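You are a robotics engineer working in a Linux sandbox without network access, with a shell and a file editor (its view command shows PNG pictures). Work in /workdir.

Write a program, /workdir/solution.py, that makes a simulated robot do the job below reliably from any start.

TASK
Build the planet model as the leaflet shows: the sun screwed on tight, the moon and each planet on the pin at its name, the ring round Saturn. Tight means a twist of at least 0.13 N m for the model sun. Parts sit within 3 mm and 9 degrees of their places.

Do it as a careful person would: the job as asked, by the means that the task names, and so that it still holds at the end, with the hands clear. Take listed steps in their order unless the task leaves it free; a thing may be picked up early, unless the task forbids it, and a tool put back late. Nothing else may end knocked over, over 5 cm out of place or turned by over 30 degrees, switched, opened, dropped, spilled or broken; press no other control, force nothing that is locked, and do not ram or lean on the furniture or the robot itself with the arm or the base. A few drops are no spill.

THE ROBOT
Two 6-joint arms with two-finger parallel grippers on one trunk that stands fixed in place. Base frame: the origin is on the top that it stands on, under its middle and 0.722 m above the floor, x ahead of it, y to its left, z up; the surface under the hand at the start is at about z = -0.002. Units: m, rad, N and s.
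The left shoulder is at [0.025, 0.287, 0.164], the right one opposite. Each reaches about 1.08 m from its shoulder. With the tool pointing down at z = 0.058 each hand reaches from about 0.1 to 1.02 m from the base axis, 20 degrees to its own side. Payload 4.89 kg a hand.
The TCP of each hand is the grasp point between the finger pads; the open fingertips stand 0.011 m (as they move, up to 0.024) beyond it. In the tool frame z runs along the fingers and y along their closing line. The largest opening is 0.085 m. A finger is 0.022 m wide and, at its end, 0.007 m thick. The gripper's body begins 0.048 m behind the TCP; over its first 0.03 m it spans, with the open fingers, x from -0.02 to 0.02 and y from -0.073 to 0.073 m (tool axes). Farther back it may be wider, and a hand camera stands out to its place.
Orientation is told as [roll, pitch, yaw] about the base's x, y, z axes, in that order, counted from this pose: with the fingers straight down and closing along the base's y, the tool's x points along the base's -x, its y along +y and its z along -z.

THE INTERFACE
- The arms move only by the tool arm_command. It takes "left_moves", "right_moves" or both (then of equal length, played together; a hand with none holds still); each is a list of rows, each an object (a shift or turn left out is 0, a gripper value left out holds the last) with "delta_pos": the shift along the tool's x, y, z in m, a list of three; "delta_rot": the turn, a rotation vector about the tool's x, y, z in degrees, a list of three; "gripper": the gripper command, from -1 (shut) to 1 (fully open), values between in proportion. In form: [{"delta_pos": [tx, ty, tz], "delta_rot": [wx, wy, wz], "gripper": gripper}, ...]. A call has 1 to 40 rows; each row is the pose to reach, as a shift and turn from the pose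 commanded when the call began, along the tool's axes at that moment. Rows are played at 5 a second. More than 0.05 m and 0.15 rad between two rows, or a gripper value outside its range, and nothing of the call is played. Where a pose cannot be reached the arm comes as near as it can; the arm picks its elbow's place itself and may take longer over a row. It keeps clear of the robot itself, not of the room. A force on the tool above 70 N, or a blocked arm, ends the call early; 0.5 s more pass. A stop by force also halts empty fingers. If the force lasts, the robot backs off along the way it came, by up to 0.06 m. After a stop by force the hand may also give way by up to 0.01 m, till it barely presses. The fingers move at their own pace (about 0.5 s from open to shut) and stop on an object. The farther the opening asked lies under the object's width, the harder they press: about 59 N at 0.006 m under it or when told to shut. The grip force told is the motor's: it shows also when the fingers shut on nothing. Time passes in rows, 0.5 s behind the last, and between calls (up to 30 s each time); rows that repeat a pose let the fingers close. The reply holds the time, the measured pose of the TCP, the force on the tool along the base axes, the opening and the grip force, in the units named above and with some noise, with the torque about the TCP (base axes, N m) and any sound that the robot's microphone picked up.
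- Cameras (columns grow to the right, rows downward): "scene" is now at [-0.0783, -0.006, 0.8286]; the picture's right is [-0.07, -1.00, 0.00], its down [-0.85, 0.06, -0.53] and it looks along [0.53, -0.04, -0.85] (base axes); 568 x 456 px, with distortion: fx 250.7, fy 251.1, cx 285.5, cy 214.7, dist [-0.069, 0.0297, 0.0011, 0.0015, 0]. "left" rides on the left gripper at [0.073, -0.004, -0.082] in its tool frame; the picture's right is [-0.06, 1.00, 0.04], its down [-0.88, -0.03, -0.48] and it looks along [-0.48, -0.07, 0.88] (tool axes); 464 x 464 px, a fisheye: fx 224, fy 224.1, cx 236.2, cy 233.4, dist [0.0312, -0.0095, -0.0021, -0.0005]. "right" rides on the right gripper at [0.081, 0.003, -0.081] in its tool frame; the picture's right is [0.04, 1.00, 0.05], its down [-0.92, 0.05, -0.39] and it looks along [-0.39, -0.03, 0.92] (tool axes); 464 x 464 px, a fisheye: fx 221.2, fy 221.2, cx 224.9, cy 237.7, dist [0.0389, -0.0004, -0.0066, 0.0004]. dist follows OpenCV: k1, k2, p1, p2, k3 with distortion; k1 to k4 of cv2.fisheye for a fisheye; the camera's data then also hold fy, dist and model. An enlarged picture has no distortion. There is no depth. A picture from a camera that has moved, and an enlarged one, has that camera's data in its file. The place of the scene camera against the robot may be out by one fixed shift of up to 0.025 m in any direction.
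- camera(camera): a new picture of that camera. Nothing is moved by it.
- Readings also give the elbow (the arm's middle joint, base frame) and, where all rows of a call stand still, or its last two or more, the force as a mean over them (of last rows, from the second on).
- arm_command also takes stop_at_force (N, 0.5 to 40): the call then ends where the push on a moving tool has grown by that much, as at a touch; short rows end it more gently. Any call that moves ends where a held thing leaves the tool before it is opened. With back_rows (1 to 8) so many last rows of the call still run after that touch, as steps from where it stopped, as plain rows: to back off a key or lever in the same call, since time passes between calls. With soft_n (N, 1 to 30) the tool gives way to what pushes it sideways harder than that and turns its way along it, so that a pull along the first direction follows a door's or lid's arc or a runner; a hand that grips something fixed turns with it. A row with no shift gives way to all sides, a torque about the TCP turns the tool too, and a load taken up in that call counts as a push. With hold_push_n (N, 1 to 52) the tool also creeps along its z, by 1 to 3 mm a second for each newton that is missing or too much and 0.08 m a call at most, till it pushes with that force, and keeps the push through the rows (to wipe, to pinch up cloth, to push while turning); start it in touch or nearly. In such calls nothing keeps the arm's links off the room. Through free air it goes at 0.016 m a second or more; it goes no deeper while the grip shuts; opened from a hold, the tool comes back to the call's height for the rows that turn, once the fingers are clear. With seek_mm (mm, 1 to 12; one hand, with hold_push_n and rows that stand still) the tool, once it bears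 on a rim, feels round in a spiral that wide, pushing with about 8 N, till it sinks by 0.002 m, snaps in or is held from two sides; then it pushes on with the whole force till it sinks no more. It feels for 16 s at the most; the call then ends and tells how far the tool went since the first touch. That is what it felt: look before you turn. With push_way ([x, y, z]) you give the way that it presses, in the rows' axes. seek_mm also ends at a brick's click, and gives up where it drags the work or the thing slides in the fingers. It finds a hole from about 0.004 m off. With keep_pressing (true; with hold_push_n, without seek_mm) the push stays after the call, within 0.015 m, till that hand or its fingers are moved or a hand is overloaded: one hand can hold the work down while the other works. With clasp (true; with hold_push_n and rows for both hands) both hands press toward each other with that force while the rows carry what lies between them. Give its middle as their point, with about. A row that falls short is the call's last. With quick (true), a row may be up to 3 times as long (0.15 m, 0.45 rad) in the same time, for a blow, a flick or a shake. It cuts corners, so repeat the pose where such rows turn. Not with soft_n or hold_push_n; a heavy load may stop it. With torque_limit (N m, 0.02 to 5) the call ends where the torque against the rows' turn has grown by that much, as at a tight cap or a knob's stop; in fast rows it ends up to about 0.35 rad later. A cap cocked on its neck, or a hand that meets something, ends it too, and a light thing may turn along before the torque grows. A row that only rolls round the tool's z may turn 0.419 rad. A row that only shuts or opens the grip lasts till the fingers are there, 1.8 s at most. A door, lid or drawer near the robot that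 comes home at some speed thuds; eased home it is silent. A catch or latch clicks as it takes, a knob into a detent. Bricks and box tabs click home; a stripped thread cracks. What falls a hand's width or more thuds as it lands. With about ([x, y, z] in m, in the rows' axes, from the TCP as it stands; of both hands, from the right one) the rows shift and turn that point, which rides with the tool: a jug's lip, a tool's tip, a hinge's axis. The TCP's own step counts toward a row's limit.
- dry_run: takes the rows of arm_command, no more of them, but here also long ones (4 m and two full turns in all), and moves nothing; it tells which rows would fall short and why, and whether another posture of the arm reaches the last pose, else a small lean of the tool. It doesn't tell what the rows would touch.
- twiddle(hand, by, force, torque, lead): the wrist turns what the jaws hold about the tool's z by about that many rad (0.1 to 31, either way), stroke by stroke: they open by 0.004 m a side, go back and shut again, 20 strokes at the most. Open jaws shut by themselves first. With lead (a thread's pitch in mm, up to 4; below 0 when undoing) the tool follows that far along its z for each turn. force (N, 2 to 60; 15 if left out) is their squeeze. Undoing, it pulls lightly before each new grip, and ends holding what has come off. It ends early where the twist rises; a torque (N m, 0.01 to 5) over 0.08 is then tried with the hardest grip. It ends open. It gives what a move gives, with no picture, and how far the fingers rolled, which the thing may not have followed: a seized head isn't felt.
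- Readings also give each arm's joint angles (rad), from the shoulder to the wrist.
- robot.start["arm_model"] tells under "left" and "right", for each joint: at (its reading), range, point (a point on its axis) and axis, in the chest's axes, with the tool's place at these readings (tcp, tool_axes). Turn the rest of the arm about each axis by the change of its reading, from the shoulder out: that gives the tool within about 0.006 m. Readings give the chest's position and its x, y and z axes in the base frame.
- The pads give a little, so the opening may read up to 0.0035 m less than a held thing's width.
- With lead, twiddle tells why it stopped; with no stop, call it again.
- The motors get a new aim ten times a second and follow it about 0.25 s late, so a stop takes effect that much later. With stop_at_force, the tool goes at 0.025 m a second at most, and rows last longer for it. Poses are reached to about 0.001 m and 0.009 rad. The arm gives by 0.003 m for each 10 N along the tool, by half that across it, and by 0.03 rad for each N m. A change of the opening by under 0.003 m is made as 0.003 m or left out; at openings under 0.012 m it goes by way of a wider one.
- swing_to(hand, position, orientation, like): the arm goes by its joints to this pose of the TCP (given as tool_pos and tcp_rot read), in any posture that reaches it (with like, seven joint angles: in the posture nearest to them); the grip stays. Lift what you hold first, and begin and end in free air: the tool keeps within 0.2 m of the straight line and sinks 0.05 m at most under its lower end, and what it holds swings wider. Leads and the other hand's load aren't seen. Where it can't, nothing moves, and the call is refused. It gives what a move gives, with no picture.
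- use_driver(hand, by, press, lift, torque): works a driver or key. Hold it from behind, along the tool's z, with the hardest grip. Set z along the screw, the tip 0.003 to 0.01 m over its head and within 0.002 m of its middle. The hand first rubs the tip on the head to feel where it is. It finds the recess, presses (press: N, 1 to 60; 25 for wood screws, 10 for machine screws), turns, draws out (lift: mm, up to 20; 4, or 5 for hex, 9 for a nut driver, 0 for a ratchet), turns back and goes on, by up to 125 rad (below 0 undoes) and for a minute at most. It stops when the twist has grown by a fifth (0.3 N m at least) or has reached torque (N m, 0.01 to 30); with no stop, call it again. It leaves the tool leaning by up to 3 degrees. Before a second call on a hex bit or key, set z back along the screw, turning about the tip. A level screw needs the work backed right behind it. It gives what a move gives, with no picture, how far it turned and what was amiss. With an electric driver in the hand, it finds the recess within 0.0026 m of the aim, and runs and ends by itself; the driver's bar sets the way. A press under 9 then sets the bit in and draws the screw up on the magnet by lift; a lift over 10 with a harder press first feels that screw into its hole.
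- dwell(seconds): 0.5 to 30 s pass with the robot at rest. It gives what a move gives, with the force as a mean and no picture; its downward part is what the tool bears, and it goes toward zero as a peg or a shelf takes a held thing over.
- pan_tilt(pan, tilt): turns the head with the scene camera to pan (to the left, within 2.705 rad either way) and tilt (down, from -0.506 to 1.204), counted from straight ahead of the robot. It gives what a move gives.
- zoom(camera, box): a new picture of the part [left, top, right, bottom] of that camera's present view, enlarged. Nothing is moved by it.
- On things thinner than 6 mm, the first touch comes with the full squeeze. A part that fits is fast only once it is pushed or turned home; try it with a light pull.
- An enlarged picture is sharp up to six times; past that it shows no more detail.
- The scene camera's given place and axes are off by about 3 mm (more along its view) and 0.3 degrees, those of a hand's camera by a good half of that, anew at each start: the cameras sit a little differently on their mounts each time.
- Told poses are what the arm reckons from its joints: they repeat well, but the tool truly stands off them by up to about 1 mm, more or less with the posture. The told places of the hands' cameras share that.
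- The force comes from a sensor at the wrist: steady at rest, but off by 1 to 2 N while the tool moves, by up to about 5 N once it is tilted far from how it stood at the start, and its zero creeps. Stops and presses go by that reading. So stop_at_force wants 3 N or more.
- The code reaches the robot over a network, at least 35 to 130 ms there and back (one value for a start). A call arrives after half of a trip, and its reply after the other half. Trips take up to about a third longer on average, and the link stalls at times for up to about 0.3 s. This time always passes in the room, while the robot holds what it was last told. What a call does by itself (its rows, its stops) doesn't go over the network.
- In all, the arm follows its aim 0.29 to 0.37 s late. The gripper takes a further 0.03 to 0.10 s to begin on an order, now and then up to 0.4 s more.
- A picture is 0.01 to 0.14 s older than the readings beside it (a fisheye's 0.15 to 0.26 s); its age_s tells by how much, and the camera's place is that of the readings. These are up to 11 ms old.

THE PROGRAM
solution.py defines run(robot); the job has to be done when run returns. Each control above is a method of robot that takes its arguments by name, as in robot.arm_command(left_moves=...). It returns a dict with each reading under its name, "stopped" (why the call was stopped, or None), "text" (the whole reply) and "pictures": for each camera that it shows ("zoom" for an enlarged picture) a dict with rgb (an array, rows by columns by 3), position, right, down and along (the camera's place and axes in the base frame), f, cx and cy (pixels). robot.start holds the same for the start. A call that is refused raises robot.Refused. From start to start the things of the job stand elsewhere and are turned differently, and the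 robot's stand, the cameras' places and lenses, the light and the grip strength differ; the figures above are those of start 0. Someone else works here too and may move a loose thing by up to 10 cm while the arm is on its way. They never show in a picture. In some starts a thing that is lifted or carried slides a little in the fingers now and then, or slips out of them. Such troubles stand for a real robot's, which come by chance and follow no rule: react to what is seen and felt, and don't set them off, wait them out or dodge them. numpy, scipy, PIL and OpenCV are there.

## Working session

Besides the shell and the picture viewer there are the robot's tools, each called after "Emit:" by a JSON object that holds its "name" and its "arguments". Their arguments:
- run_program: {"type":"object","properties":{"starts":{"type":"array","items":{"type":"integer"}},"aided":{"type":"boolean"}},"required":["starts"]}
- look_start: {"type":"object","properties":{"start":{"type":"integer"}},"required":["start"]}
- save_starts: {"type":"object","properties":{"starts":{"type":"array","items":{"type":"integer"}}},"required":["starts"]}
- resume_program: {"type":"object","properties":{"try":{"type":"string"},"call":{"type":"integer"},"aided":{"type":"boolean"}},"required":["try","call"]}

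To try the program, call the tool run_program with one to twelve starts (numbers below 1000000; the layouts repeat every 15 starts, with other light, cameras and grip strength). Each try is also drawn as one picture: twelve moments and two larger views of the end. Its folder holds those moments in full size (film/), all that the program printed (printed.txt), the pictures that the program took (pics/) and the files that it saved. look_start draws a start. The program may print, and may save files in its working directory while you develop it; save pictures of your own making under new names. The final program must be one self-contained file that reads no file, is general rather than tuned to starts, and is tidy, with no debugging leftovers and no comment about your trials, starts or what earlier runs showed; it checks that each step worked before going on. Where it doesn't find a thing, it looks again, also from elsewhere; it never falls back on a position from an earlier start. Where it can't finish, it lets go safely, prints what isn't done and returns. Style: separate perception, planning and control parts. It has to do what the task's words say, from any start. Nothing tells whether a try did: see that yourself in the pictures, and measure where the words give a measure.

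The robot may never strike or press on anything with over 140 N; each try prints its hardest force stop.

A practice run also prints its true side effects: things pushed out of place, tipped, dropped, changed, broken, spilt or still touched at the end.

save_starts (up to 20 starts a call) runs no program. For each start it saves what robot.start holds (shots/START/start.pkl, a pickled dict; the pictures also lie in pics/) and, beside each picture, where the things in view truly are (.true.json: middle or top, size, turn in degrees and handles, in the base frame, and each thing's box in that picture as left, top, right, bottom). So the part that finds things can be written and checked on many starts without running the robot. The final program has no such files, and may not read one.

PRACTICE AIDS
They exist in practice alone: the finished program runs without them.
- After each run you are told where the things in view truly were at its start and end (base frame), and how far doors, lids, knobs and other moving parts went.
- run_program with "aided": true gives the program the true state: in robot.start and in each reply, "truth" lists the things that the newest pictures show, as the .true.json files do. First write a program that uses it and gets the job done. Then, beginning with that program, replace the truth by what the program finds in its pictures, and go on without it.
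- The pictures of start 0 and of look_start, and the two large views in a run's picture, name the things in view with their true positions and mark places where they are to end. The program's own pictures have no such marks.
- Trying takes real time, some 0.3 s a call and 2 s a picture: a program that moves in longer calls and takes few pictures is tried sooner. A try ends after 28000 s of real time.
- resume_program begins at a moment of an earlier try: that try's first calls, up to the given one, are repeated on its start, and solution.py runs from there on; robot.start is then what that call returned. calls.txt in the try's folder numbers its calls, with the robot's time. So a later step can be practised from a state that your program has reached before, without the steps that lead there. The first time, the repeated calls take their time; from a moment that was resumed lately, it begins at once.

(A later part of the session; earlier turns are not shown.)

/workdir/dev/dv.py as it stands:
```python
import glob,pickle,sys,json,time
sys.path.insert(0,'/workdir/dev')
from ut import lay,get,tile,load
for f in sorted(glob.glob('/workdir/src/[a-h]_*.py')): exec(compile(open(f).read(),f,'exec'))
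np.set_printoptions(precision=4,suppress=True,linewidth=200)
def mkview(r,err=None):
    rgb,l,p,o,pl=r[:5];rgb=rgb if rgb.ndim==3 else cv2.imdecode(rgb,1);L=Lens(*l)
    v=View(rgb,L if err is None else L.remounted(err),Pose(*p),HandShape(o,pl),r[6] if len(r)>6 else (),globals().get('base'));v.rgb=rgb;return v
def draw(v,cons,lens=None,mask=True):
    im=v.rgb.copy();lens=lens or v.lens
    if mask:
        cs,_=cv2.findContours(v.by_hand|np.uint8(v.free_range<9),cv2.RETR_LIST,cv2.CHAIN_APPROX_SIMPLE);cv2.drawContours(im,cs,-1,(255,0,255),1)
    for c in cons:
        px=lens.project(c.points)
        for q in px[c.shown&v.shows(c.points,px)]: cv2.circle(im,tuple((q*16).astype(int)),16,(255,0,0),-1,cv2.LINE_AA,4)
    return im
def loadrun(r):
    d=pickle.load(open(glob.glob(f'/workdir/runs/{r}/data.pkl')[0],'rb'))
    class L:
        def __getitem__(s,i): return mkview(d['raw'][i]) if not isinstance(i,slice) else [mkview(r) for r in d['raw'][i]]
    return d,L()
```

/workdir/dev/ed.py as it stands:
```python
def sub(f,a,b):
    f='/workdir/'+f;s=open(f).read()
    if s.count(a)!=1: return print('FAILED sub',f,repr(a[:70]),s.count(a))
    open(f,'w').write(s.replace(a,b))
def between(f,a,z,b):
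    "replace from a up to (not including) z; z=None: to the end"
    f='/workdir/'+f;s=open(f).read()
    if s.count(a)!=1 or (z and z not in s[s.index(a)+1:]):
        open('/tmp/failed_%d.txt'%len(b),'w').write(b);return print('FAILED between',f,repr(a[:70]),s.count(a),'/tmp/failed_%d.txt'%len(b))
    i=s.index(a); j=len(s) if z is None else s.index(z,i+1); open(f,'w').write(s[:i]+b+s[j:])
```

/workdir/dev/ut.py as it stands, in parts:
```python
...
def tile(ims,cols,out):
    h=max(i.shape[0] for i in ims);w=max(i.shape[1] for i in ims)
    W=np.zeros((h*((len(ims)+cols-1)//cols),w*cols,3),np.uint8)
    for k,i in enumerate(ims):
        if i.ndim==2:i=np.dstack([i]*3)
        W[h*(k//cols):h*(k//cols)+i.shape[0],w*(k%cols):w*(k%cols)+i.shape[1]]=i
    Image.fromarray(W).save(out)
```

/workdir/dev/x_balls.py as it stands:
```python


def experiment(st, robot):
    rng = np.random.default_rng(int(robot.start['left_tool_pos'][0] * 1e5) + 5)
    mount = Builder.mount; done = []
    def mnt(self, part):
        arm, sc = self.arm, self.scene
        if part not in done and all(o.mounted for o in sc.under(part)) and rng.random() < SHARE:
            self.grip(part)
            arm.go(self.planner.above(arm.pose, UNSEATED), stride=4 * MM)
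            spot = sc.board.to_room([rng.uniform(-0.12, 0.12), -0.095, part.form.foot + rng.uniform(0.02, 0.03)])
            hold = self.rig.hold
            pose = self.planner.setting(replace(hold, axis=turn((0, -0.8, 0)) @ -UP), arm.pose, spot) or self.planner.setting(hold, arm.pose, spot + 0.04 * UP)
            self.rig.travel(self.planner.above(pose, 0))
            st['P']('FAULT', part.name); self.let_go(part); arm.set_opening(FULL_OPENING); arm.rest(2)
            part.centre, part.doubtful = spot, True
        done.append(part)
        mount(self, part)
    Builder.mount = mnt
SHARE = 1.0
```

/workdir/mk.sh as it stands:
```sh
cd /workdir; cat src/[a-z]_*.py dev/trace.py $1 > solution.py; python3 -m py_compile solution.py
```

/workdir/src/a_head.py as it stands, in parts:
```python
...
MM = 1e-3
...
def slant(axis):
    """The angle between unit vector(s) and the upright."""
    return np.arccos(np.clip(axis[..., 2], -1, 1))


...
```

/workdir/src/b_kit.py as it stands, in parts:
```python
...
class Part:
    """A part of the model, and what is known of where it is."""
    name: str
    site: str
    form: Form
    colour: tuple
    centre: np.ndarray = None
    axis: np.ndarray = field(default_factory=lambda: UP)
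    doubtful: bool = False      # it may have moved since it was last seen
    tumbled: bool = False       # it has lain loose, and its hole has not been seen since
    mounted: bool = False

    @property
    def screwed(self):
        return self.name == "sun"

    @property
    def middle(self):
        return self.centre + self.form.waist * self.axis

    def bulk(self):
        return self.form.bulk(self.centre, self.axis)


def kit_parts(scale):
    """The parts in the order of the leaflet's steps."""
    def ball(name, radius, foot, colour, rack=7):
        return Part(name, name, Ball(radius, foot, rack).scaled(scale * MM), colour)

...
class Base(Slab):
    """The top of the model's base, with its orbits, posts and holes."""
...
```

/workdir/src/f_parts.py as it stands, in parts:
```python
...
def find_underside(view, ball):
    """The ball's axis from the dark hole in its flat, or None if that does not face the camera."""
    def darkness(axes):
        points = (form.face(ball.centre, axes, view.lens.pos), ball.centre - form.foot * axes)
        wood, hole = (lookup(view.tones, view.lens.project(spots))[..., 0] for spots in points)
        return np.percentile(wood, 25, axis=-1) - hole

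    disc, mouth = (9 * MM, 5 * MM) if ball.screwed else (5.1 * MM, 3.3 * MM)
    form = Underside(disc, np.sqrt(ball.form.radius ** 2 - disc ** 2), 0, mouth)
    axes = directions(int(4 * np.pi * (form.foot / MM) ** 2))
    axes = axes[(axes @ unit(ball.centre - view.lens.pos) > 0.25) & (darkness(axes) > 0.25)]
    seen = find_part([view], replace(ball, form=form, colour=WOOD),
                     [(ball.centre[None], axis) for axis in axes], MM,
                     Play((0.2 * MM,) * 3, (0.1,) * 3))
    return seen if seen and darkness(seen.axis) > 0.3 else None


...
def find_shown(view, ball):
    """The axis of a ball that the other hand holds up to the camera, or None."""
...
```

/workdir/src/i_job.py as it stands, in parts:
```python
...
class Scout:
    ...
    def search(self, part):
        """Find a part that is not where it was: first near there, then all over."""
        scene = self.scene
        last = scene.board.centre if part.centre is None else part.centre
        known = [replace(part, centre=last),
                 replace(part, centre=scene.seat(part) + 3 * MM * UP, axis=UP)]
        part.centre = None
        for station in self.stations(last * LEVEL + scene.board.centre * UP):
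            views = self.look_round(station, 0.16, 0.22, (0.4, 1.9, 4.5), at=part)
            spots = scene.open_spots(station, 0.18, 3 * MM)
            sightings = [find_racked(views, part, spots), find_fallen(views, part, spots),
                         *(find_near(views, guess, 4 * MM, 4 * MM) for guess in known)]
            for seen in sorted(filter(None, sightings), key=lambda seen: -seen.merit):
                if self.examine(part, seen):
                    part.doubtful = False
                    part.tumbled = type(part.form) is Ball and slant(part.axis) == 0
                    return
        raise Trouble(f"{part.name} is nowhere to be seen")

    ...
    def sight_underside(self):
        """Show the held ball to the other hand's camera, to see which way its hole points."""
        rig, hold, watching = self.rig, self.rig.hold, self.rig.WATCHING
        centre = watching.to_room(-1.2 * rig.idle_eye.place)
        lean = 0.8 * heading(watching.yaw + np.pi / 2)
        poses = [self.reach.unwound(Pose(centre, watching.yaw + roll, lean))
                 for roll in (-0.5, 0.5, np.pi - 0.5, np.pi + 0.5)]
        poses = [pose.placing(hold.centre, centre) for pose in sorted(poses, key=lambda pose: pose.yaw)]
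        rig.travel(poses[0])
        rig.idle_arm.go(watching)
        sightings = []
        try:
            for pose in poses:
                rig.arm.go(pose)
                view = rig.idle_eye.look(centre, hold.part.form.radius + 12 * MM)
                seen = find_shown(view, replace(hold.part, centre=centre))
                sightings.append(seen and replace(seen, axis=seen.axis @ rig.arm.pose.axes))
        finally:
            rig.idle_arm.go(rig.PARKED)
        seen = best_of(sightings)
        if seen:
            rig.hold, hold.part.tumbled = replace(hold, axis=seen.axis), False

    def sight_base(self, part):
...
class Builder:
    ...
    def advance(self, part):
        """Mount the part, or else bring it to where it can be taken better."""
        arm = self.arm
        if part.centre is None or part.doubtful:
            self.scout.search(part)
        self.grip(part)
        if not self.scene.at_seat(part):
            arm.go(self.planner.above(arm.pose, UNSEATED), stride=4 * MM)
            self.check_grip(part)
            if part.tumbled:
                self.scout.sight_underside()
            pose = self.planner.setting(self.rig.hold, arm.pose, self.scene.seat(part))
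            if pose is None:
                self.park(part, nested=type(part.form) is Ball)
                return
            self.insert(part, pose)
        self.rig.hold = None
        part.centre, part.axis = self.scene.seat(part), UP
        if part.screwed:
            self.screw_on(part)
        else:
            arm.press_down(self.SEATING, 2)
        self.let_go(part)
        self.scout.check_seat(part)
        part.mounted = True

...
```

```bash
cd /workdir; grep -h "out of reach" runs/02[12]*/log.txt runs/019*/log.txt | sed -E 's/^ *#([0-9]+) [0-9.]+ arm_c [0-9]+ (\[[^]]*\]).*(the arm would [a-z '"'"']*|beyond[a-z ]*).*/\1 \2 \3/' | cut -c1-200 | head -30; cat dev/t4.py | head -30
```

```text
296 [174.9, -65.1, 294.7] the arm would meet the other arm
297 [174.9, -65.3, 294.6] the arm would meet the other arm
298 [174.9, -65.3, 294.6] the arm would meet the other arm
299 [174.9, -65.3, 294.6] the arm would meet the other arm
300 [174.9, -65.2, 294.6] the arm would meet the other arm
301 [174.9, -65.3, 294.6] the arm would meet the other arm
315 [-30.1, -81.9, 294.0] the arm would meet the robot's body
318 [-30.1, -81.9, 293.9] the arm would meet the robot's body
321 [-30.1, -81.9, 293.9] the arm would meet the robot's body
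322 [-30.1, -81.9, 293.9] the arm would meet the robot's body
323 [-30.1, -81.9, 293.9] the arm would meet the robot's body
324 [121.6, -133.9, 294.2] the arm would meet the other arm
exec(open('/workdir/dev/dv.py').read())
import re
def find_dent(views, ball, disc):
    radius = ball.form.radius
    axes = directions(6000)[:2000]
    gain = np.zeros(len(axes))
    for view in views:
        centre = measure([view], ball, ball, MM, Play((MM,) * 3, (0,) * 3)).centre
        outline = Contour.sphere(centre, radius, view.lens.pos, int(2 * np.pi * radius / (0.5 * MM)))
        pixels, _ = view.lens.trace(outline)
        outward = unit(outline.points - centre)
        nudged = view.lens.project(outline.points + MM * outward) - pixels
        seen = view.snap(outline, pixels, unit(nudged), 2.5 * MM) * MM / norm(nudged)
        seen[~view.shows(outline.points, pixels)] = np.nan
        seen -= np.nanmedian(seen)
        dent = radius * (np.cos(np.minimum(np.arccos(-axes @ outward.T) - np.arcsin(disc / radius), 0)) - 1)
        f = lambda x: np.exp(-(x / (S * MM)) ** 2)
        gain += np.nansum(f(seen - dent) - f(seen), 1)
    return axes[gain.argmax()], gain.max()
def cases():
  global base
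  for run in ('020_start44','020_start49'):
    d,V=loadrun(run); base=Base(*d['base']); parts={p.name:p for p in kit_parts(base.scale)}; log=open(f'/workdir/runs/{run}/log.txt').read()
    for m in re.finditer(r'find_lie \((.*?)\) (\w+) -> Seen\((\[.*?\]).*?PARKED -> .*?\], (\d+)',log,re.S):
        p=parts[m[2]]; p.centre=np.array(eval(m[3]))*MM; yield p,[V[int(i[1:])] for i in m[1].split(',')],m[4]
  for run in ('018_start44','018_start49'):
    d,V=loadrun(run); base=Base(*d['base']); parts={p.name:p for p in kit_parts(base.scale)}; log=open(f'/workdir/runs/{run}/log.txt').read()
    for m in re.finditer(r'EXAM (.*) (\[.*\]) (\[.*\])',log):
        p=parts[m[1]]; tilt=re.search(f'LIES {m[1]} .* (\\d+)\n',log)[1]
        if type(p.form) is not Ball or int(tilt)>70: continue
```

```bash
cd /workdir; sh mk.sh dev/x_balls.py
```

```text
(no output)
```

Emit:
{"name": "run_program", "arguments": {"starts": [31], "aided": true}}

```text
start 31: the program ran to its end; ended at 4848 s after 2170 calls; force stops 0; side effects: none; picture: runs/023_start31/film.png
truly, at the start (base frame, m): model mercury middle [0.23, 0.123, 0.014], turned 36.0 degrees; model venus middle [0.629, -0.311, 0.017], turned 70.0 degrees; model earth middle [0.354, 0.083, 0.018], turned 11.0 degrees; model moon middle [0.64, -0.228, 0.013], turned 151.0 degrees; model mars middle [0.716, -0.311, 0.016], turned -155.0 degrees; long rod middle [0.206, 0.034, 0.043], turned 139.0 degrees; model jupiter middle [0.314, 0.126, 0.028], turned 136.0 degrees; long rod middle [0.239, -0.002, 0.043], turned 108.0 degrees; model saturn middle [0.676, -0.268, 0.024], turned -99.0 degrees; planet ring middle [0.29, 0.058, 0.009], turned -61.0 degrees; short rod middle [0.545, -0.335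, 0.03], turned 112.0 degrees; model uranus middle [0.593, -0.271, 0.02], turned -33.0 degrees; short rod middle [0.578, -0.371, 0.03], turned -91.0 degrees; model neptune middle [0.271, 0.173, 0.02], turned 41.0 degrees; model sun middle [0.661, -0.381, 0.024], turned 56.0 degrees; leaflet middle [0.291, -0.387, 0.123], turned 133.0 degrees
truly, at the end (base frame, m): model mercury middle [0.517, -0.149, 0.045], turned 139.0 degrees; model venus middle [0.436, -0.196, 0.048], turned -86.0 degrees; model earth middle [0.47, -0.12, 0.049], turned -164.0 degrees; model moon middle [0.478, -0.074, 0.043], turned -88.0 degrees; model mars middle [0.401, -0.153, 0.046], turned -106.0 degrees; long rod middle [0.354, -0.104, 0.045], turned 136.0 degrees; model jupiter middle [0.434, -0.067, 0.099], turned 138.0 degrees; long rod middle [0.434, -0.067, 0.045], turned 95.0 degrees; model saturn middle [0.354, -0.104, 0.095], turned -80.0 degrees; planet ring middle [0.353, -0.104, 0.095], turned -60.0 degrees; short rod middle [0.392, -0.016, 0.032], turned 23.0 degrees; model uranus middle [0.391, -0.016, 0.066], turned -19.0 degrees; short rod middle [0.319, -0.047, 0.032], turned 146.0 degrees; model neptune middle [0.319, -0.046, 0.065], turned 162.0 degrees; model sun middle [0.518, -0.213, 0.062], turned 115.0 degrees; planet model base middle [0.435, -0.126, 0.022], turned 133.0 degrees
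Trouble: Mercury does not go onto its place.
Trouble: Venus does not go onto its place.
Trouble: Earth is not where it was.
Trouble: moon is not where it was.
Trouble: the hand cannot get at the rod of Uranus.
Trouble: the hand cannot get at the rod of Uranus.
Trouble: the hand cannot get at the rod of Uranus.
Trouble: the hand cannot get at the rod of Uranus.
Trouble: the hand cannot get at the rod of Uranus.
Trouble: the hand cannot get at the rod of Uranus.
Trouble: the hand cannot get at the rod of Uranus.
Trouble: the hand cannot get at the rod of Uranus.
Trouble: the hand cannot get at the rod of Uranus.
Trouble: Jupiter does not go onto its place.
Trouble: Jupiter does not go onto its place.
Trouble: Jupiter does not go onto its place.
Trouble: Jupiter does not go onto its place.
Trouble: Neptune is not where it was.
The planet model is built.
```

```bash
cd /workdir; grep -E "FAULT|^ {0,2}TROUBLE|find_lie|find_shown|parking|= grasp|HELD|> insert" runs/023_start31/log.txt | grep -v "HELD model sun" | sed -E 's/\(v[v0-9,]*\)//; s/^ *//; s/Hold\(//; s/Pose\([^)]*\) (\.\.|\(.*\)|\[\[.*\]\]) ->/->/; s/\([0-9.]+s\)//' | cut -c1-120 | awk '/FAULT Mercury/{p=1} /FAULT Mars/{p=0} /FAULT Jupiter/{p=1} /FAULT Saturn/{p=0} p'
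```

```text
FAULT Mercury
= find_lie  Mercury -> Seen([592.1, -133.8, 8.5],[-0.003, 0.007, -1.0],0.93) 
= grasp  Mercury -> Pose([584.8, -136.2, 26.0],-2.83,39) 
HELD model mercury [-5.3, 0.4, 19.1] 180
= parking  Mercury,[-5.1, 0.0, 18.5],[-0.633, -0.004, 0.774]) -> Pose([443.2, -68.0, 45.4],-2.83,11) 
= grasp  Mercury -> Pose([425.0, -74.1, 46.3],-2.84,48) 
HELD model mercury [-8.8, 0.4, 21.9] 127
= parking  Mercury,[-6.9, -0.0, 20.0],[-0.99, 0.003, -0.14]) -> Pose([445.5, -67.3, 46.2],-2.84,12) 
= grasp  Mercury -> Pose([425.4, -73.7, 46.6],-2.83,48) 
HELD model mercury [-8.3, -0.1, 21.2] 60
> insert Mercury Pose([526.3, -142.0, 60.1],-2.30,22)
TROUBLE Mercury does not go onto its place
= parking  Mercury,[-7.2, 0.0, 19.9],[-0.378, 0.003, -0.926]) -> Pose([529.2, -22.3, 25.7],-1.52,12) 
= find_lie  Mercury -> Seen([532.8, -35.6, 7.2],[0.0, 0.0, 1.0],0.98) 
= grasp  Mercury -> Pose([532.8, -35.6, 25.6],-1.70,0) 
HELD model mercury [0.0, 0.1, 17.6] 0
= find_shown v55 Mercury -> Seen([469.4, 27.8, 425.6],[0.51, 0.467, 0.723],0.84) 
= find_shown v56 Mercury -> Seen([462.1, 22.4, 423.4],[0.534, 0.455, 0.713],0.88) 
= find_shown v57 Mercury -> Seen([463.3, 24.2, 424.1],[0.526, 0.473, 0.707],0.88) 
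= find_shown v58 Mercury -> Seen([463.5, 23.2, 424.1],[0.534, 0.454, 0.713],0.88) 
> insert Mercury Pose([517.4, -153.5, 62.7],1.59,1)
= grasp  Venus -> Pose([629.1, -309.8, 31.0],1.57,6) 
HELD model venus [0.8, -0.1, 14.2] 0
FAULT Venus
= find_lie  Venus -> Seen([476.9, 4.0, 10.9],[-0.441, 0.803, 0.4],0.82) 
= grasp  Venus -> Pose([478.5, 9.3, 28.1],1.29,18) 
HELD model venus [-0.7, 0.0, 17.8] 67
> insert Venus Pose([438.7, -184.2, 57.8],-2.64,54)
TROUBLE Venus does not go onto its place
= parking  Venus,[-0.1, 0.0, 18.1],[-0.486, 0.651, -0.583]) -> Pose([534.0, -30.5, 29.2],-3.30,14) 
= find_lie  Venus -> Seen([530.8, -30.6, 10.8],[0.0, 0.0, 1.0],0.97) 
= grasp  Venus -> Pose([530.8, -30.6, 28.9],-2.23,0) 
HELD model venus [1.7, -0.1, 18.0] 45
= find_shown v85 Venus -> Seen([468.8, 27.7, 425.6],[-0.198, 0.615, 0.764],0.83) 
= find_shown v86 Venus -> None 
= find_shown v87 Venus -> Seen([466.7, 26.2, 425.2],[0.973, 0.045, 0.224],0.88) 
= find_shown v88 Venus -> Seen([469.2, 27.2, 425.2],[0.756, 0.654, -0.032],0.93) 
> insert Venus Pose([431.7, -187.8, 60.8],-0.63,46)
= grasp  Earth -> Pose([353.8, 82.6, 32.0],-0.39,0) 
HELD model earth [0.8, 0.2, 13.8] 0
FAULT Earth
= find_lie  Earth -> Seen([552.7, -64.7, 11.8],[0.0, 0.0, 1.0],0.97) 
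= grasp  Earth -> Pose([552.7, -64.7, 25.8],-1.70,0) 
HELD model earth [-0.2, 0.1, 14.4] 43
= find_shown v102 Earth -> Seen([472.6, 30.9, 425.7],[0.821, -0.183, 0.541],0.88) 
= find_shown v103 Earth -> Seen([471.7, 30.7, 425.1],[0.956, 0.28, 0.089],0.85) 
= find_shown v104 Earth -> Seen([469.8, 29.4, 426.0],[-0.038, 0.878, 0.476],0.86) 
= find_shown v105 Earth -> None 
> insert Earth Pose([481.1, -120.8, 59.2],1.59,42)
TROUBLE Earth is not where it was
= find_lie  Earth -> Seen([471.9, -124.8, 49.2],[0.0, 0.0, 1.0],0.88) 
= grasp  Earth -> Pose([471.9, -124.8, 63.2],-1.18,0) 
HELD model earth [0.8, 0.0, 14.1] 0
= grasp  moon -> Pose([639.5, -228.3, 26.4],-1.44,0) 
HELD model moon [0.4, -0.6, 13.8] 1
FAULT moon
= find_lie  moon -> Seen([558.8, -102.9, 6.6],[0.0, 0.0, 1.0],0.89) 
= grasp  moon -> Pose([558.8, -102.9, 25.0],0.79,0) 
HELD model moon [0.1, 0.7, 18.4] 96
= find_shown v132 moon -> None 
= find_shown v133 moon -> None 
= find_shown v134 moon -> Seen([470.1, 31.0, 425.9],[0.155, 0.705, -0.692],0.67) 
= find_shown v135 moon -> None 
= parking  moon,[0.2, -0.0, 17.9],[-0.576, 0.814, 0.068]) -> Pose([437.3, -73.0, 44.8],1.20,4) 
= grasp  moon -> Pose([429.1, -62.1, 43.9],2.16,54) 
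HELD model moon [-9.7, 0.2, 22.3] 80
> insert moon Pose([472.2, -62.6, 54.4],-1.11,36)
TROUBLE moon is not where it was
= find_lie  moon -> Seen([482.7, -83.9, 25.3],[0.0, 0.0, 1.0],0.93) 
= grasp  moon -> Pose([480.2, -79.6, 43.8],2.09,0) 
HELD model moon [4.8, 0.5, 17.5] 0
= find_shown v152 moon -> Seen([465.6, 23.8, 424.6],[0.556, 0.395, 0.732],0.85) 
= find_shown v153 moon -> Seen([464.1, 25.4, 424.1],[0.495, 0.47, 0.731],0.95) 
= find_shown v154 moon -> Seen([468.9, 27.0, 425.3],[0.554, 0.422, 0.718],0.87) 
= find_shown v155 moon -> Seen([462.5, 20.3, 422.6],[0.675, 0.297, 0.675],0.91) 
> insert moon Pose([477.6, -69.2, 60.7],1.20,4)
= grasp  Mars -> Pose([714.3, -307.4, 28.8],1.96,18) 
HELD model mars [0.5, -0.4, 13.6] 0
FAULT Jupiter
= find_lie  Jupiter -> Seen([578.0, -86.3, 21.6],[0.0, 0.0, 1.0],0.98) 
= grasp  Jupiter -> Pose([578.2, -84.9, 33.2],-3.27,7) 
HELD model jupiter [-0.2, 0.5, 12.8] 35
= find_shown v314 Jupiter -> None 
= find_shown v315 Jupiter -> None 
= find_shown v316 Jupiter -> None 
= find_shown v317 Jupiter -> None 
> insert Jupiter Pose([434.8, -68.8, 110.1],1.20,7)
TROUBLE Jupiter does not go onto its place
= parking  Jupiter,[2.2, 0.0, 13.9],[0.0, 0.124, -0.992]) -> Pose([531.3, -29.0, 33.8],1.20,7) 
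= find_lie  Jupiter -> Seen([527.4, -36.9, 21.6],[0.0, 0.0, 1.0],0.94) 
= grasp  Jupiter -> Pose([527.4, -36.9, 33.3],-2.62,0) 
HELD model jupiter [-0.9, -0.4, 12.3] 35
= find_shown v331 Jupiter -> None 
= find_shown v332 Jupiter -> None 
= find_shown v333 Jupiter -> None 
= find_shown v334 Jupiter -> None 
> insert Jupiter Pose([433.4, -68.5, 109.9],1.20,0)
TROUBLE Jupiter does not go onto its place
= parking  Jupiter,[-0.9, -0.0, 11.2],[-0.002, -0.003, -1.0]) -> Pose([528.8, -31.3, 31.1],1.20,0) 
= find_lie  Jupiter -> Seen([528.5, -29.0, 21.6],[0.0, 0.0, 1.0],0.97) 
= grasp  Jupiter -> Pose([528.5, -29.0, 33.4],-1.57,0) 
HELD model jupiter [0.9, -0.2, 13.3] 35
= find_shown v348 Jupiter -> None 
= find_shown v349 Jupiter -> None 
= find_shown v350 Jupiter -> None 
= find_shown v351 Jupiter -> None 
> insert Jupiter Pose([433.8, -67.5, 110.5],1.21,0)
TROUBLE Jupiter does not go onto its place
= parking  Jupiter,[1.2, 0.0, 12.7],[-0.005, -0.002, -1.0]) -> Pose([529.5, -29.4, 32.6],1.21,0) 
= find_lie  Jupiter -> Seen([528.3, -30.3, 21.6],[0.0, 0.0, 1.0],0.91) 
= grasp  Jupiter -> Pose([528.3, -30.3, 33.3],-2.62,0) 
HELD model jupiter [-0.4, 0.3, 13.1] 35
= find_shown v365 Jupiter -> None 
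= find_shown v366 Jupiter -> None 
= find_shown v367 Jupiter -> None 
= find_shown v368 Jupiter -> None 
> insert Jupiter Pose([433.9, -67.8, 110.4],1.21,0)
TROUBLE Jupiter does not go onto its place
= parking  Jupiter,[0.7, -0.0, 12.5],[0.002, 0.0, -1.0]) -> Pose([529.5, -29.9, 32.4],1.20,0) 
= find_lie  Jupiter -> Seen([529.3, -30.5, 21.6],[0.0, 0.0, 1.0],0.97) 
= grasp  Jupiter -> Pose([529.3, -30.5, 33.3],-2.62,0) 
HELD model jupiter [-0.1, -0.7, 12.3] 35
= find_shown v382 Jupiter -> None 
= find_shown v383 Jupiter -> None 
= find_shown v384 Jupiter -> None 
= find_shown v385 Jupiter -> Seen([469.0, 26.5, 425.2],[0.778, 0.013, 0.628],0.57) 
> insert Jupiter Pose([430.3, -63.5, 108.4],1.20,29)
= grasp  Saturn -> Pose([675.6, -266.6, 35.3],1.83,6) 
HELD model saturn [0.4, 0.2, 11.9] 0
```

```bash
cd /workdir; grep -E "FAULT|^ {0,2}TROUBLE|find_lie|find_shown|parking|= grasp|HELD|> insert" runs/023_start31/log.txt | grep -v "HELD model sun" | sed -E 's/\(v[v0-9,]*\)//; s/^ *//; s/Hold\(//; s/Pose\([^)]*\) (\.\.|\(.*\)|\[\[.*\]\]) ->/->/; s/\([0-9.]+s\)//' | cut -c1-130 | grep -E "rod" | uniq | head -60
cat > /tmp/m.py <<'E'
exec(open('/workdir/dev/dv.py').read())
d,V=loadrun('023_start31')
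tile([cv2.resize(V[i].rgb,(250,250),interpolation=cv2.INTER_AREA) for i in [314,315,316,317,331,332,333,334,382,383,384,385,132,133,134,135]],4,'/workdir/pics/a.png')
E
python3 /tmp/m.py
```

```text
= grasp  the rod of Jupiter -> Pose([239.1, -2.5, 80.6],-0.52,0) 
HELD long rod [0.0, -0.0, 37.7] 0
FAULT the rod of Jupiter
= find_lie  the rod of Jupiter -> Seen([545.7, -50.4, 5.3],[0.866, -0.499, 0.002],0.91) 
= grasp  the rod of Jupiter -> Pose([554.8, -55.7, 24.2],-0.52,48) 
HELD long rod [8.3, 0.0, 37.4] 90
> insert the rod of Jupiter Pose([417.4, -58.0, 78.6],-0.52,42)
= grasp  the rod of Saturn -> Pose([205.9, 33.6, 80.5],-0.13,0) 
HELD long rod [0.3, 0.5, 37.9] 0
FAULT the rod of Saturn
= find_lie  the rod of Saturn -> Seen([551.0, -45.9, 5.4],[0.967, -0.254, 0.001],0.91) 
= grasp  the rod of Saturn -> Pose([556.1, -47.2, 26.4],-0.26,33) 
HELD long rod [12.0, 0.4, 33.6] 90
> insert the rod of Saturn Pose([333.3, -96.0, 73.8],-0.39,57)
= grasp  the rod of Uranus -> Pose([544.7, -335.2, 54.3],-0.92,0) 
HELD short rod [0.5, -0.6, 24.2] 0
FAULT the rod of Uranus
= find_lie  the rod of Uranus -> Seen([600.6, -134.4, 5.4],[0.063, -0.998, 0.004],0.88) 
TROUBLE the hand cannot get at the rod of Uranus
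= find_lie  the rod of Uranus -> Seen([600.5, -134.3, 5.4],[0.065, -0.998, 0.01],0.90) 
TROUBLE the hand cannot get at the rod of Uranus
= find_lie  the rod of Uranus -> Seen([600.6, -134.5, 5.5],[0.063, -0.998, 0.001],0.88) 
TROUBLE the hand cannot get at the rod of Uranus
= find_lie  the rod of Uranus -> Seen([600.6, -134.3, 5.6],[0.064, -0.998, 0.002],0.88) 
TROUBLE the hand cannot get at the rod of Uranus
= find_lie  the rod of Uranus -> Seen([600.6, -134.4, 5.4],[0.064, -0.998, 0.002],0.89) 
TROUBLE the hand cannot get at the rod of Uranus
= find_lie  the rod of Uranus -> Seen([600.4, -134.5, 5.4],[0.061, -0.998, 0.002],0.89) 
TROUBLE the hand cannot get at the rod of Uranus
= find_lie  the rod of Uranus -> Seen([600.6, -134.4, 5.5],[0.063, -0.998, 0.002],0.89) 
TROUBLE the hand cannot get at the rod of Uranus
= find_lie  the rod of Uranus -> Seen([600.6, -134.4, 5.5],[0.063, -0.998, 0.003],0.89) 
TROUBLE the hand cannot get at the rod of Uranus
= find_lie  the rod of Uranus -> Seen([600.6, -134.5, 5.5],[0.064, -0.998, 0.002],0.88) 
TROUBLE the hand cannot get at the rod of Uranus
= grasp  the rod of Neptune -> Pose([577.1, -369.1, 54.1],1.96,9) 
HELD short rod [-2.1, 0.1, 24.4] 0
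FAULT the rod of Neptune
= find_lie  the rod of Neptune -> Seen([544.0, -50.2, 5.4],[-0.392, 0.92, 0.002],0.89) 
= grasp  the rod of Neptune -> Pose([540.3, -41.4, 24.8],1.97,45) 
HELD short rod [-0.3, -0.1, 28.1] 90
> insert the rod of Neptune Pose([298.6, -43.5, 51.5],-0.12,45)
= find_lie  the rod of Uranus -> Seen([633.5, -132.5, 5.5],[0.061, -0.998, 0.002],0.91) 
= grasp  the rod of Uranus -> Pose([633.7, -136.7, 26.8],-1.51,30) 
HELD short rod [1.1, 0.2, 26.4] 90
= parking  the rod of Uranus,[-6.8, 0.0, 21.2],[-0.865, 0.005, -0.501]) -> Pose([517.9, -13.5, 45.6],-0.99,50) 
= find_lie  the rod of Uranus -> Seen([525.7, -25.2, 36.9],[0.0, 0.0, 1.0],0.96) 
= grasp  the rod of Uranus -> Pose([525.7, -25.2, 51.4],-0.13,0) 
HELD short rod [-0.9, -0.2, 24.2] 0
> insert the rod of Uranus Pose([390.9, -16.3, 55.7],-0.27,0)
```

View /workdir/pics/a.png

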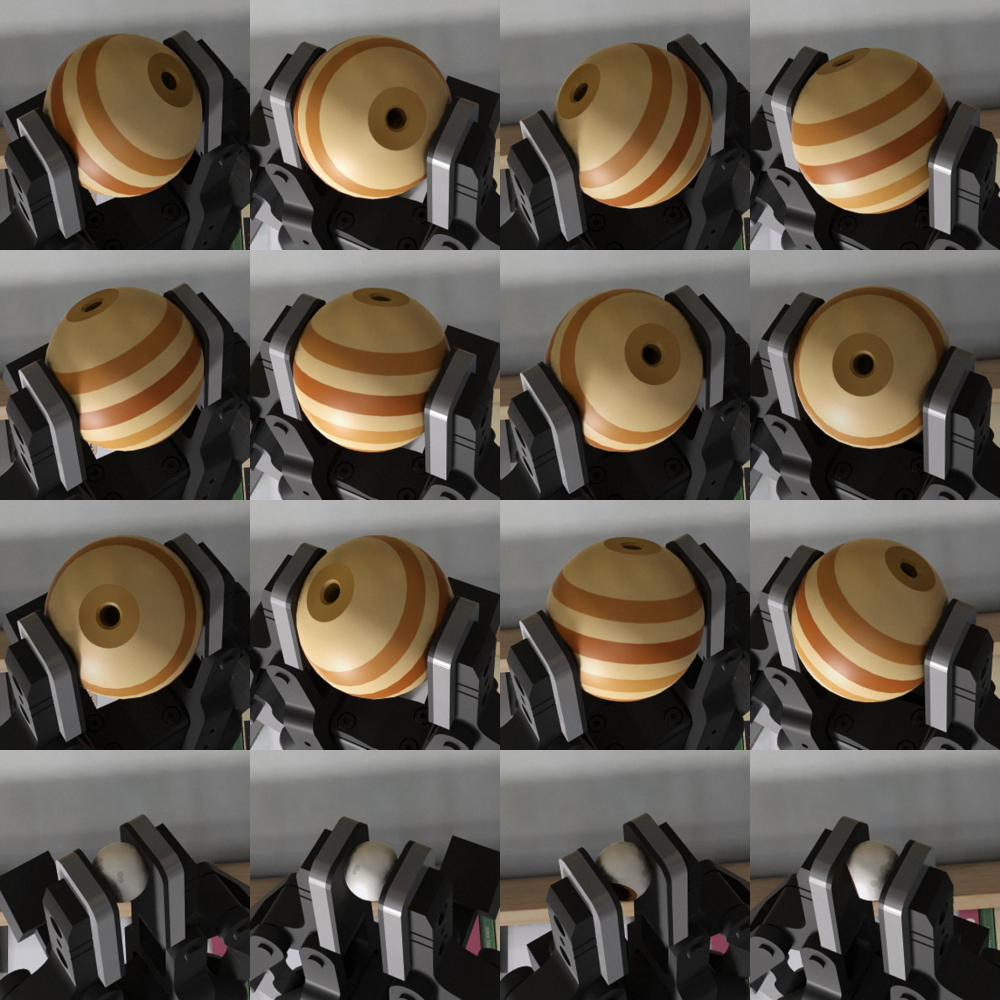

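```bash
cd /workdir; cat > /tmp/e.py <<'E'
exec(open('/workdir/dev/ed.py').read())
sub('src/f_parts.py','''    disc, mouth = (9 * MM, 5 * MM) if ball.screwed else (5.1 * MM, 3.3 * MM)
''','''    disc, mouth = max(5.1 * MM, DD * ball.form.radius), (5 if ball.screwed else 3.3) * MM
''')
E
python3 /tmp/e.py; cat > /tmp/m.py <<'E'
exec(open('/workdir/dev/dv.py').read())
import re
d,V=loadrun('023_start31'); sc=Base(*d['base']).scale; parts={p.name:p for p in kit_parts(sc)}; log=open('/workdir/runs/023_start31/log.txt').read()
for DD in (0.31,0.34,0.37):
  out={}
  for m in re.finditer(r'find_shown v(\d+) (\w+)',log):
    if m[2] not in ('sun','Jupiter','Uranus','Neptune','Earth') or 340<int(m[1])<380: continue
    s=find_shown(V[int(m[1])],replace(parts[m[2]],centre=np.array([0.468,0.026,0.425])))
    out.setdefault(m[2],[]).append(s and round(float(s.merit),2))
  print(DD,out)
E
python3 /tmp/m.py
```

```text
0.31 {'sun': [0.7, 0.82, 0.6, None], 'Earth': [0.88, 0.84, 0.81, 0.71], 'Jupiter': [0.73, None, None, None, 0.79, 0.81, None, None, None, None, 0.83, 0.58], 'Neptune': [0.92, 0.92, 0.8, 0.77]}
0.34 {'sun': [0.82, 0.91, 0.69, 0.64], 'Earth': [0.88, 0.84, 0.81, 0.71], 'Jupiter': [0.83, 0.69, 0.83, None, 0.89, 0.92, 0.71, 0.7, 0.66, 0.78, 0.95, 0.91], 'Neptune': [0.92, 0.92, 0.8, 0.77]}
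0.37 {'sun': [0.94, 0.93, 0.91, 0.87], 'Earth': [0.88, 0.84, 0.81, 0.71], 'Jupiter': [0.61, 0.84, 0.87, None, 0.96, 0.96, 0.84, 0.77, 0.92, 0.91, 0.96, 0.96], 'Neptune': [0.94, 0.92, 0.91, 0.9]}
```

```bash
cd /workdir; sed -i 's/for DD in .*/for DD in (0.38,0.395):/' /tmp/m.py; python3 /tmp/m.py; sed -i 's/DD \* ball/0.38 * ball/' src/f_parts.py
cat > /tmp/e.py <<'E'
exec(open('/workdir/dev/ed.py').read())
sub('src/i_job.py','''                    part.doubtful = False
                    part.tumbled = type(part.form) is Ball and slant(part.axis) == 0
''','''                    part.doubtful, part.tumbled = False, type(part.form) is Ball
''')
sub('src/i_job.py','''            rig.hold, hold.part.tumbled = replace(hold, axis=seen.axis), False
''','''            rig.hold = replace(hold, axis=seen.axis)
''')
sub('src/i_job.py','''            if part.tumbled:
''','''            if part.tumbled and self.rig.hold.axis[2] < 0:
''')
sub('src/b_kit.py','''# it has lain loose, and its hole has not been seen since''','''# it has lain loose, so its hole may point any way''')
E
python3 /tmp/e.py; sh mk.sh; cat dev/hue.py | head -20
```

```text
0.38 {'sun': [0.93, 0.91, 0.91, 0.73], 'Earth': [0.88, 0.84, 0.81, 0.71], 'Jupiter': [None, 0.72, 0.8, None, 0.96, 0.93, 0.65, 0.69, 0.75, 0.81, 0.91, 0.91], 'Neptune': [0.83, 0.81, 0.89, 0.93]}
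0.395 {'sun': [0.83, 0.89, 0.71, 0.67], 'Earth': [0.86, 0.86, 0.84, 0.71], 'Jupiter': [None, 0.63, 0.72, 0.9, 0.83, 0.86, None, 0.59, 0.68, 0.71, 0.89, 0.69], 'Neptune': [0.71, 0.71, 0.71, 0.7]}
exec(open('/workdir/dev/dv.py').read())
import re,collections
H=collections.defaultdict(list)
for r in sorted(sum([glob.glob(f'/workdir/runs/{a}*') for a in sys.argv[1:]],[])):
    r=r.split('/')[-1];d,vs=loadrun(r);b=Base(*d['base']);P={p.name:p for p in kit_parts(b.scale)}
    for m in re.finditer(r'find_part \((v[v\d,]+)\) (.*?) \.\. [^\n]*?Seen\((\[.*?\]),(\[.*?\])',open(f'runs/{r}/log.txt').read()):
        p=P[m[2]];c=np.array(eval(m[3]))*MM
        for i in m[1].split(','):
            L=Lens(*d['raw'][int(i[1:])][1]);q=L.project(c)
            if q.min()<10 or q.max()>450:continue
            v=vs[int(i[1:])];H['rod' if 'rod' in p.name else p.name].append(np.median(lookup(v.tones,v.lens.project(p.form.face(c,UP,v.lens.pos)))[:,1:],0))
P['rod']=P['the rod of Saturn']
for n,h in H.items():
    h=np.array(h);a=np.degrees(np.arctan2(h[:,1],h[:,0]));a0=np.degrees(bearing(np.median(h,0)));a=(a-a0+180)%360-180+a0
    print(f'{n:9}',len(h),'nominal',tones(P[n].colour)[1:].round(2),'median',np.median(h,0).round(2),'sat',np.percentile(norm(h),[0,10,50,90,100]).round(2),'angle',np.percentile(a,[0,10,50,90,100]).round())
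```

```bash
cd /workdir; sed -i 's/0.38 \* ball/0.36 * ball/' src/f_parts.py; sh mk.sh; df -h /workdir | tail -1
```

```text
/dev/vda        252G  3.4G   78G   5% /
```

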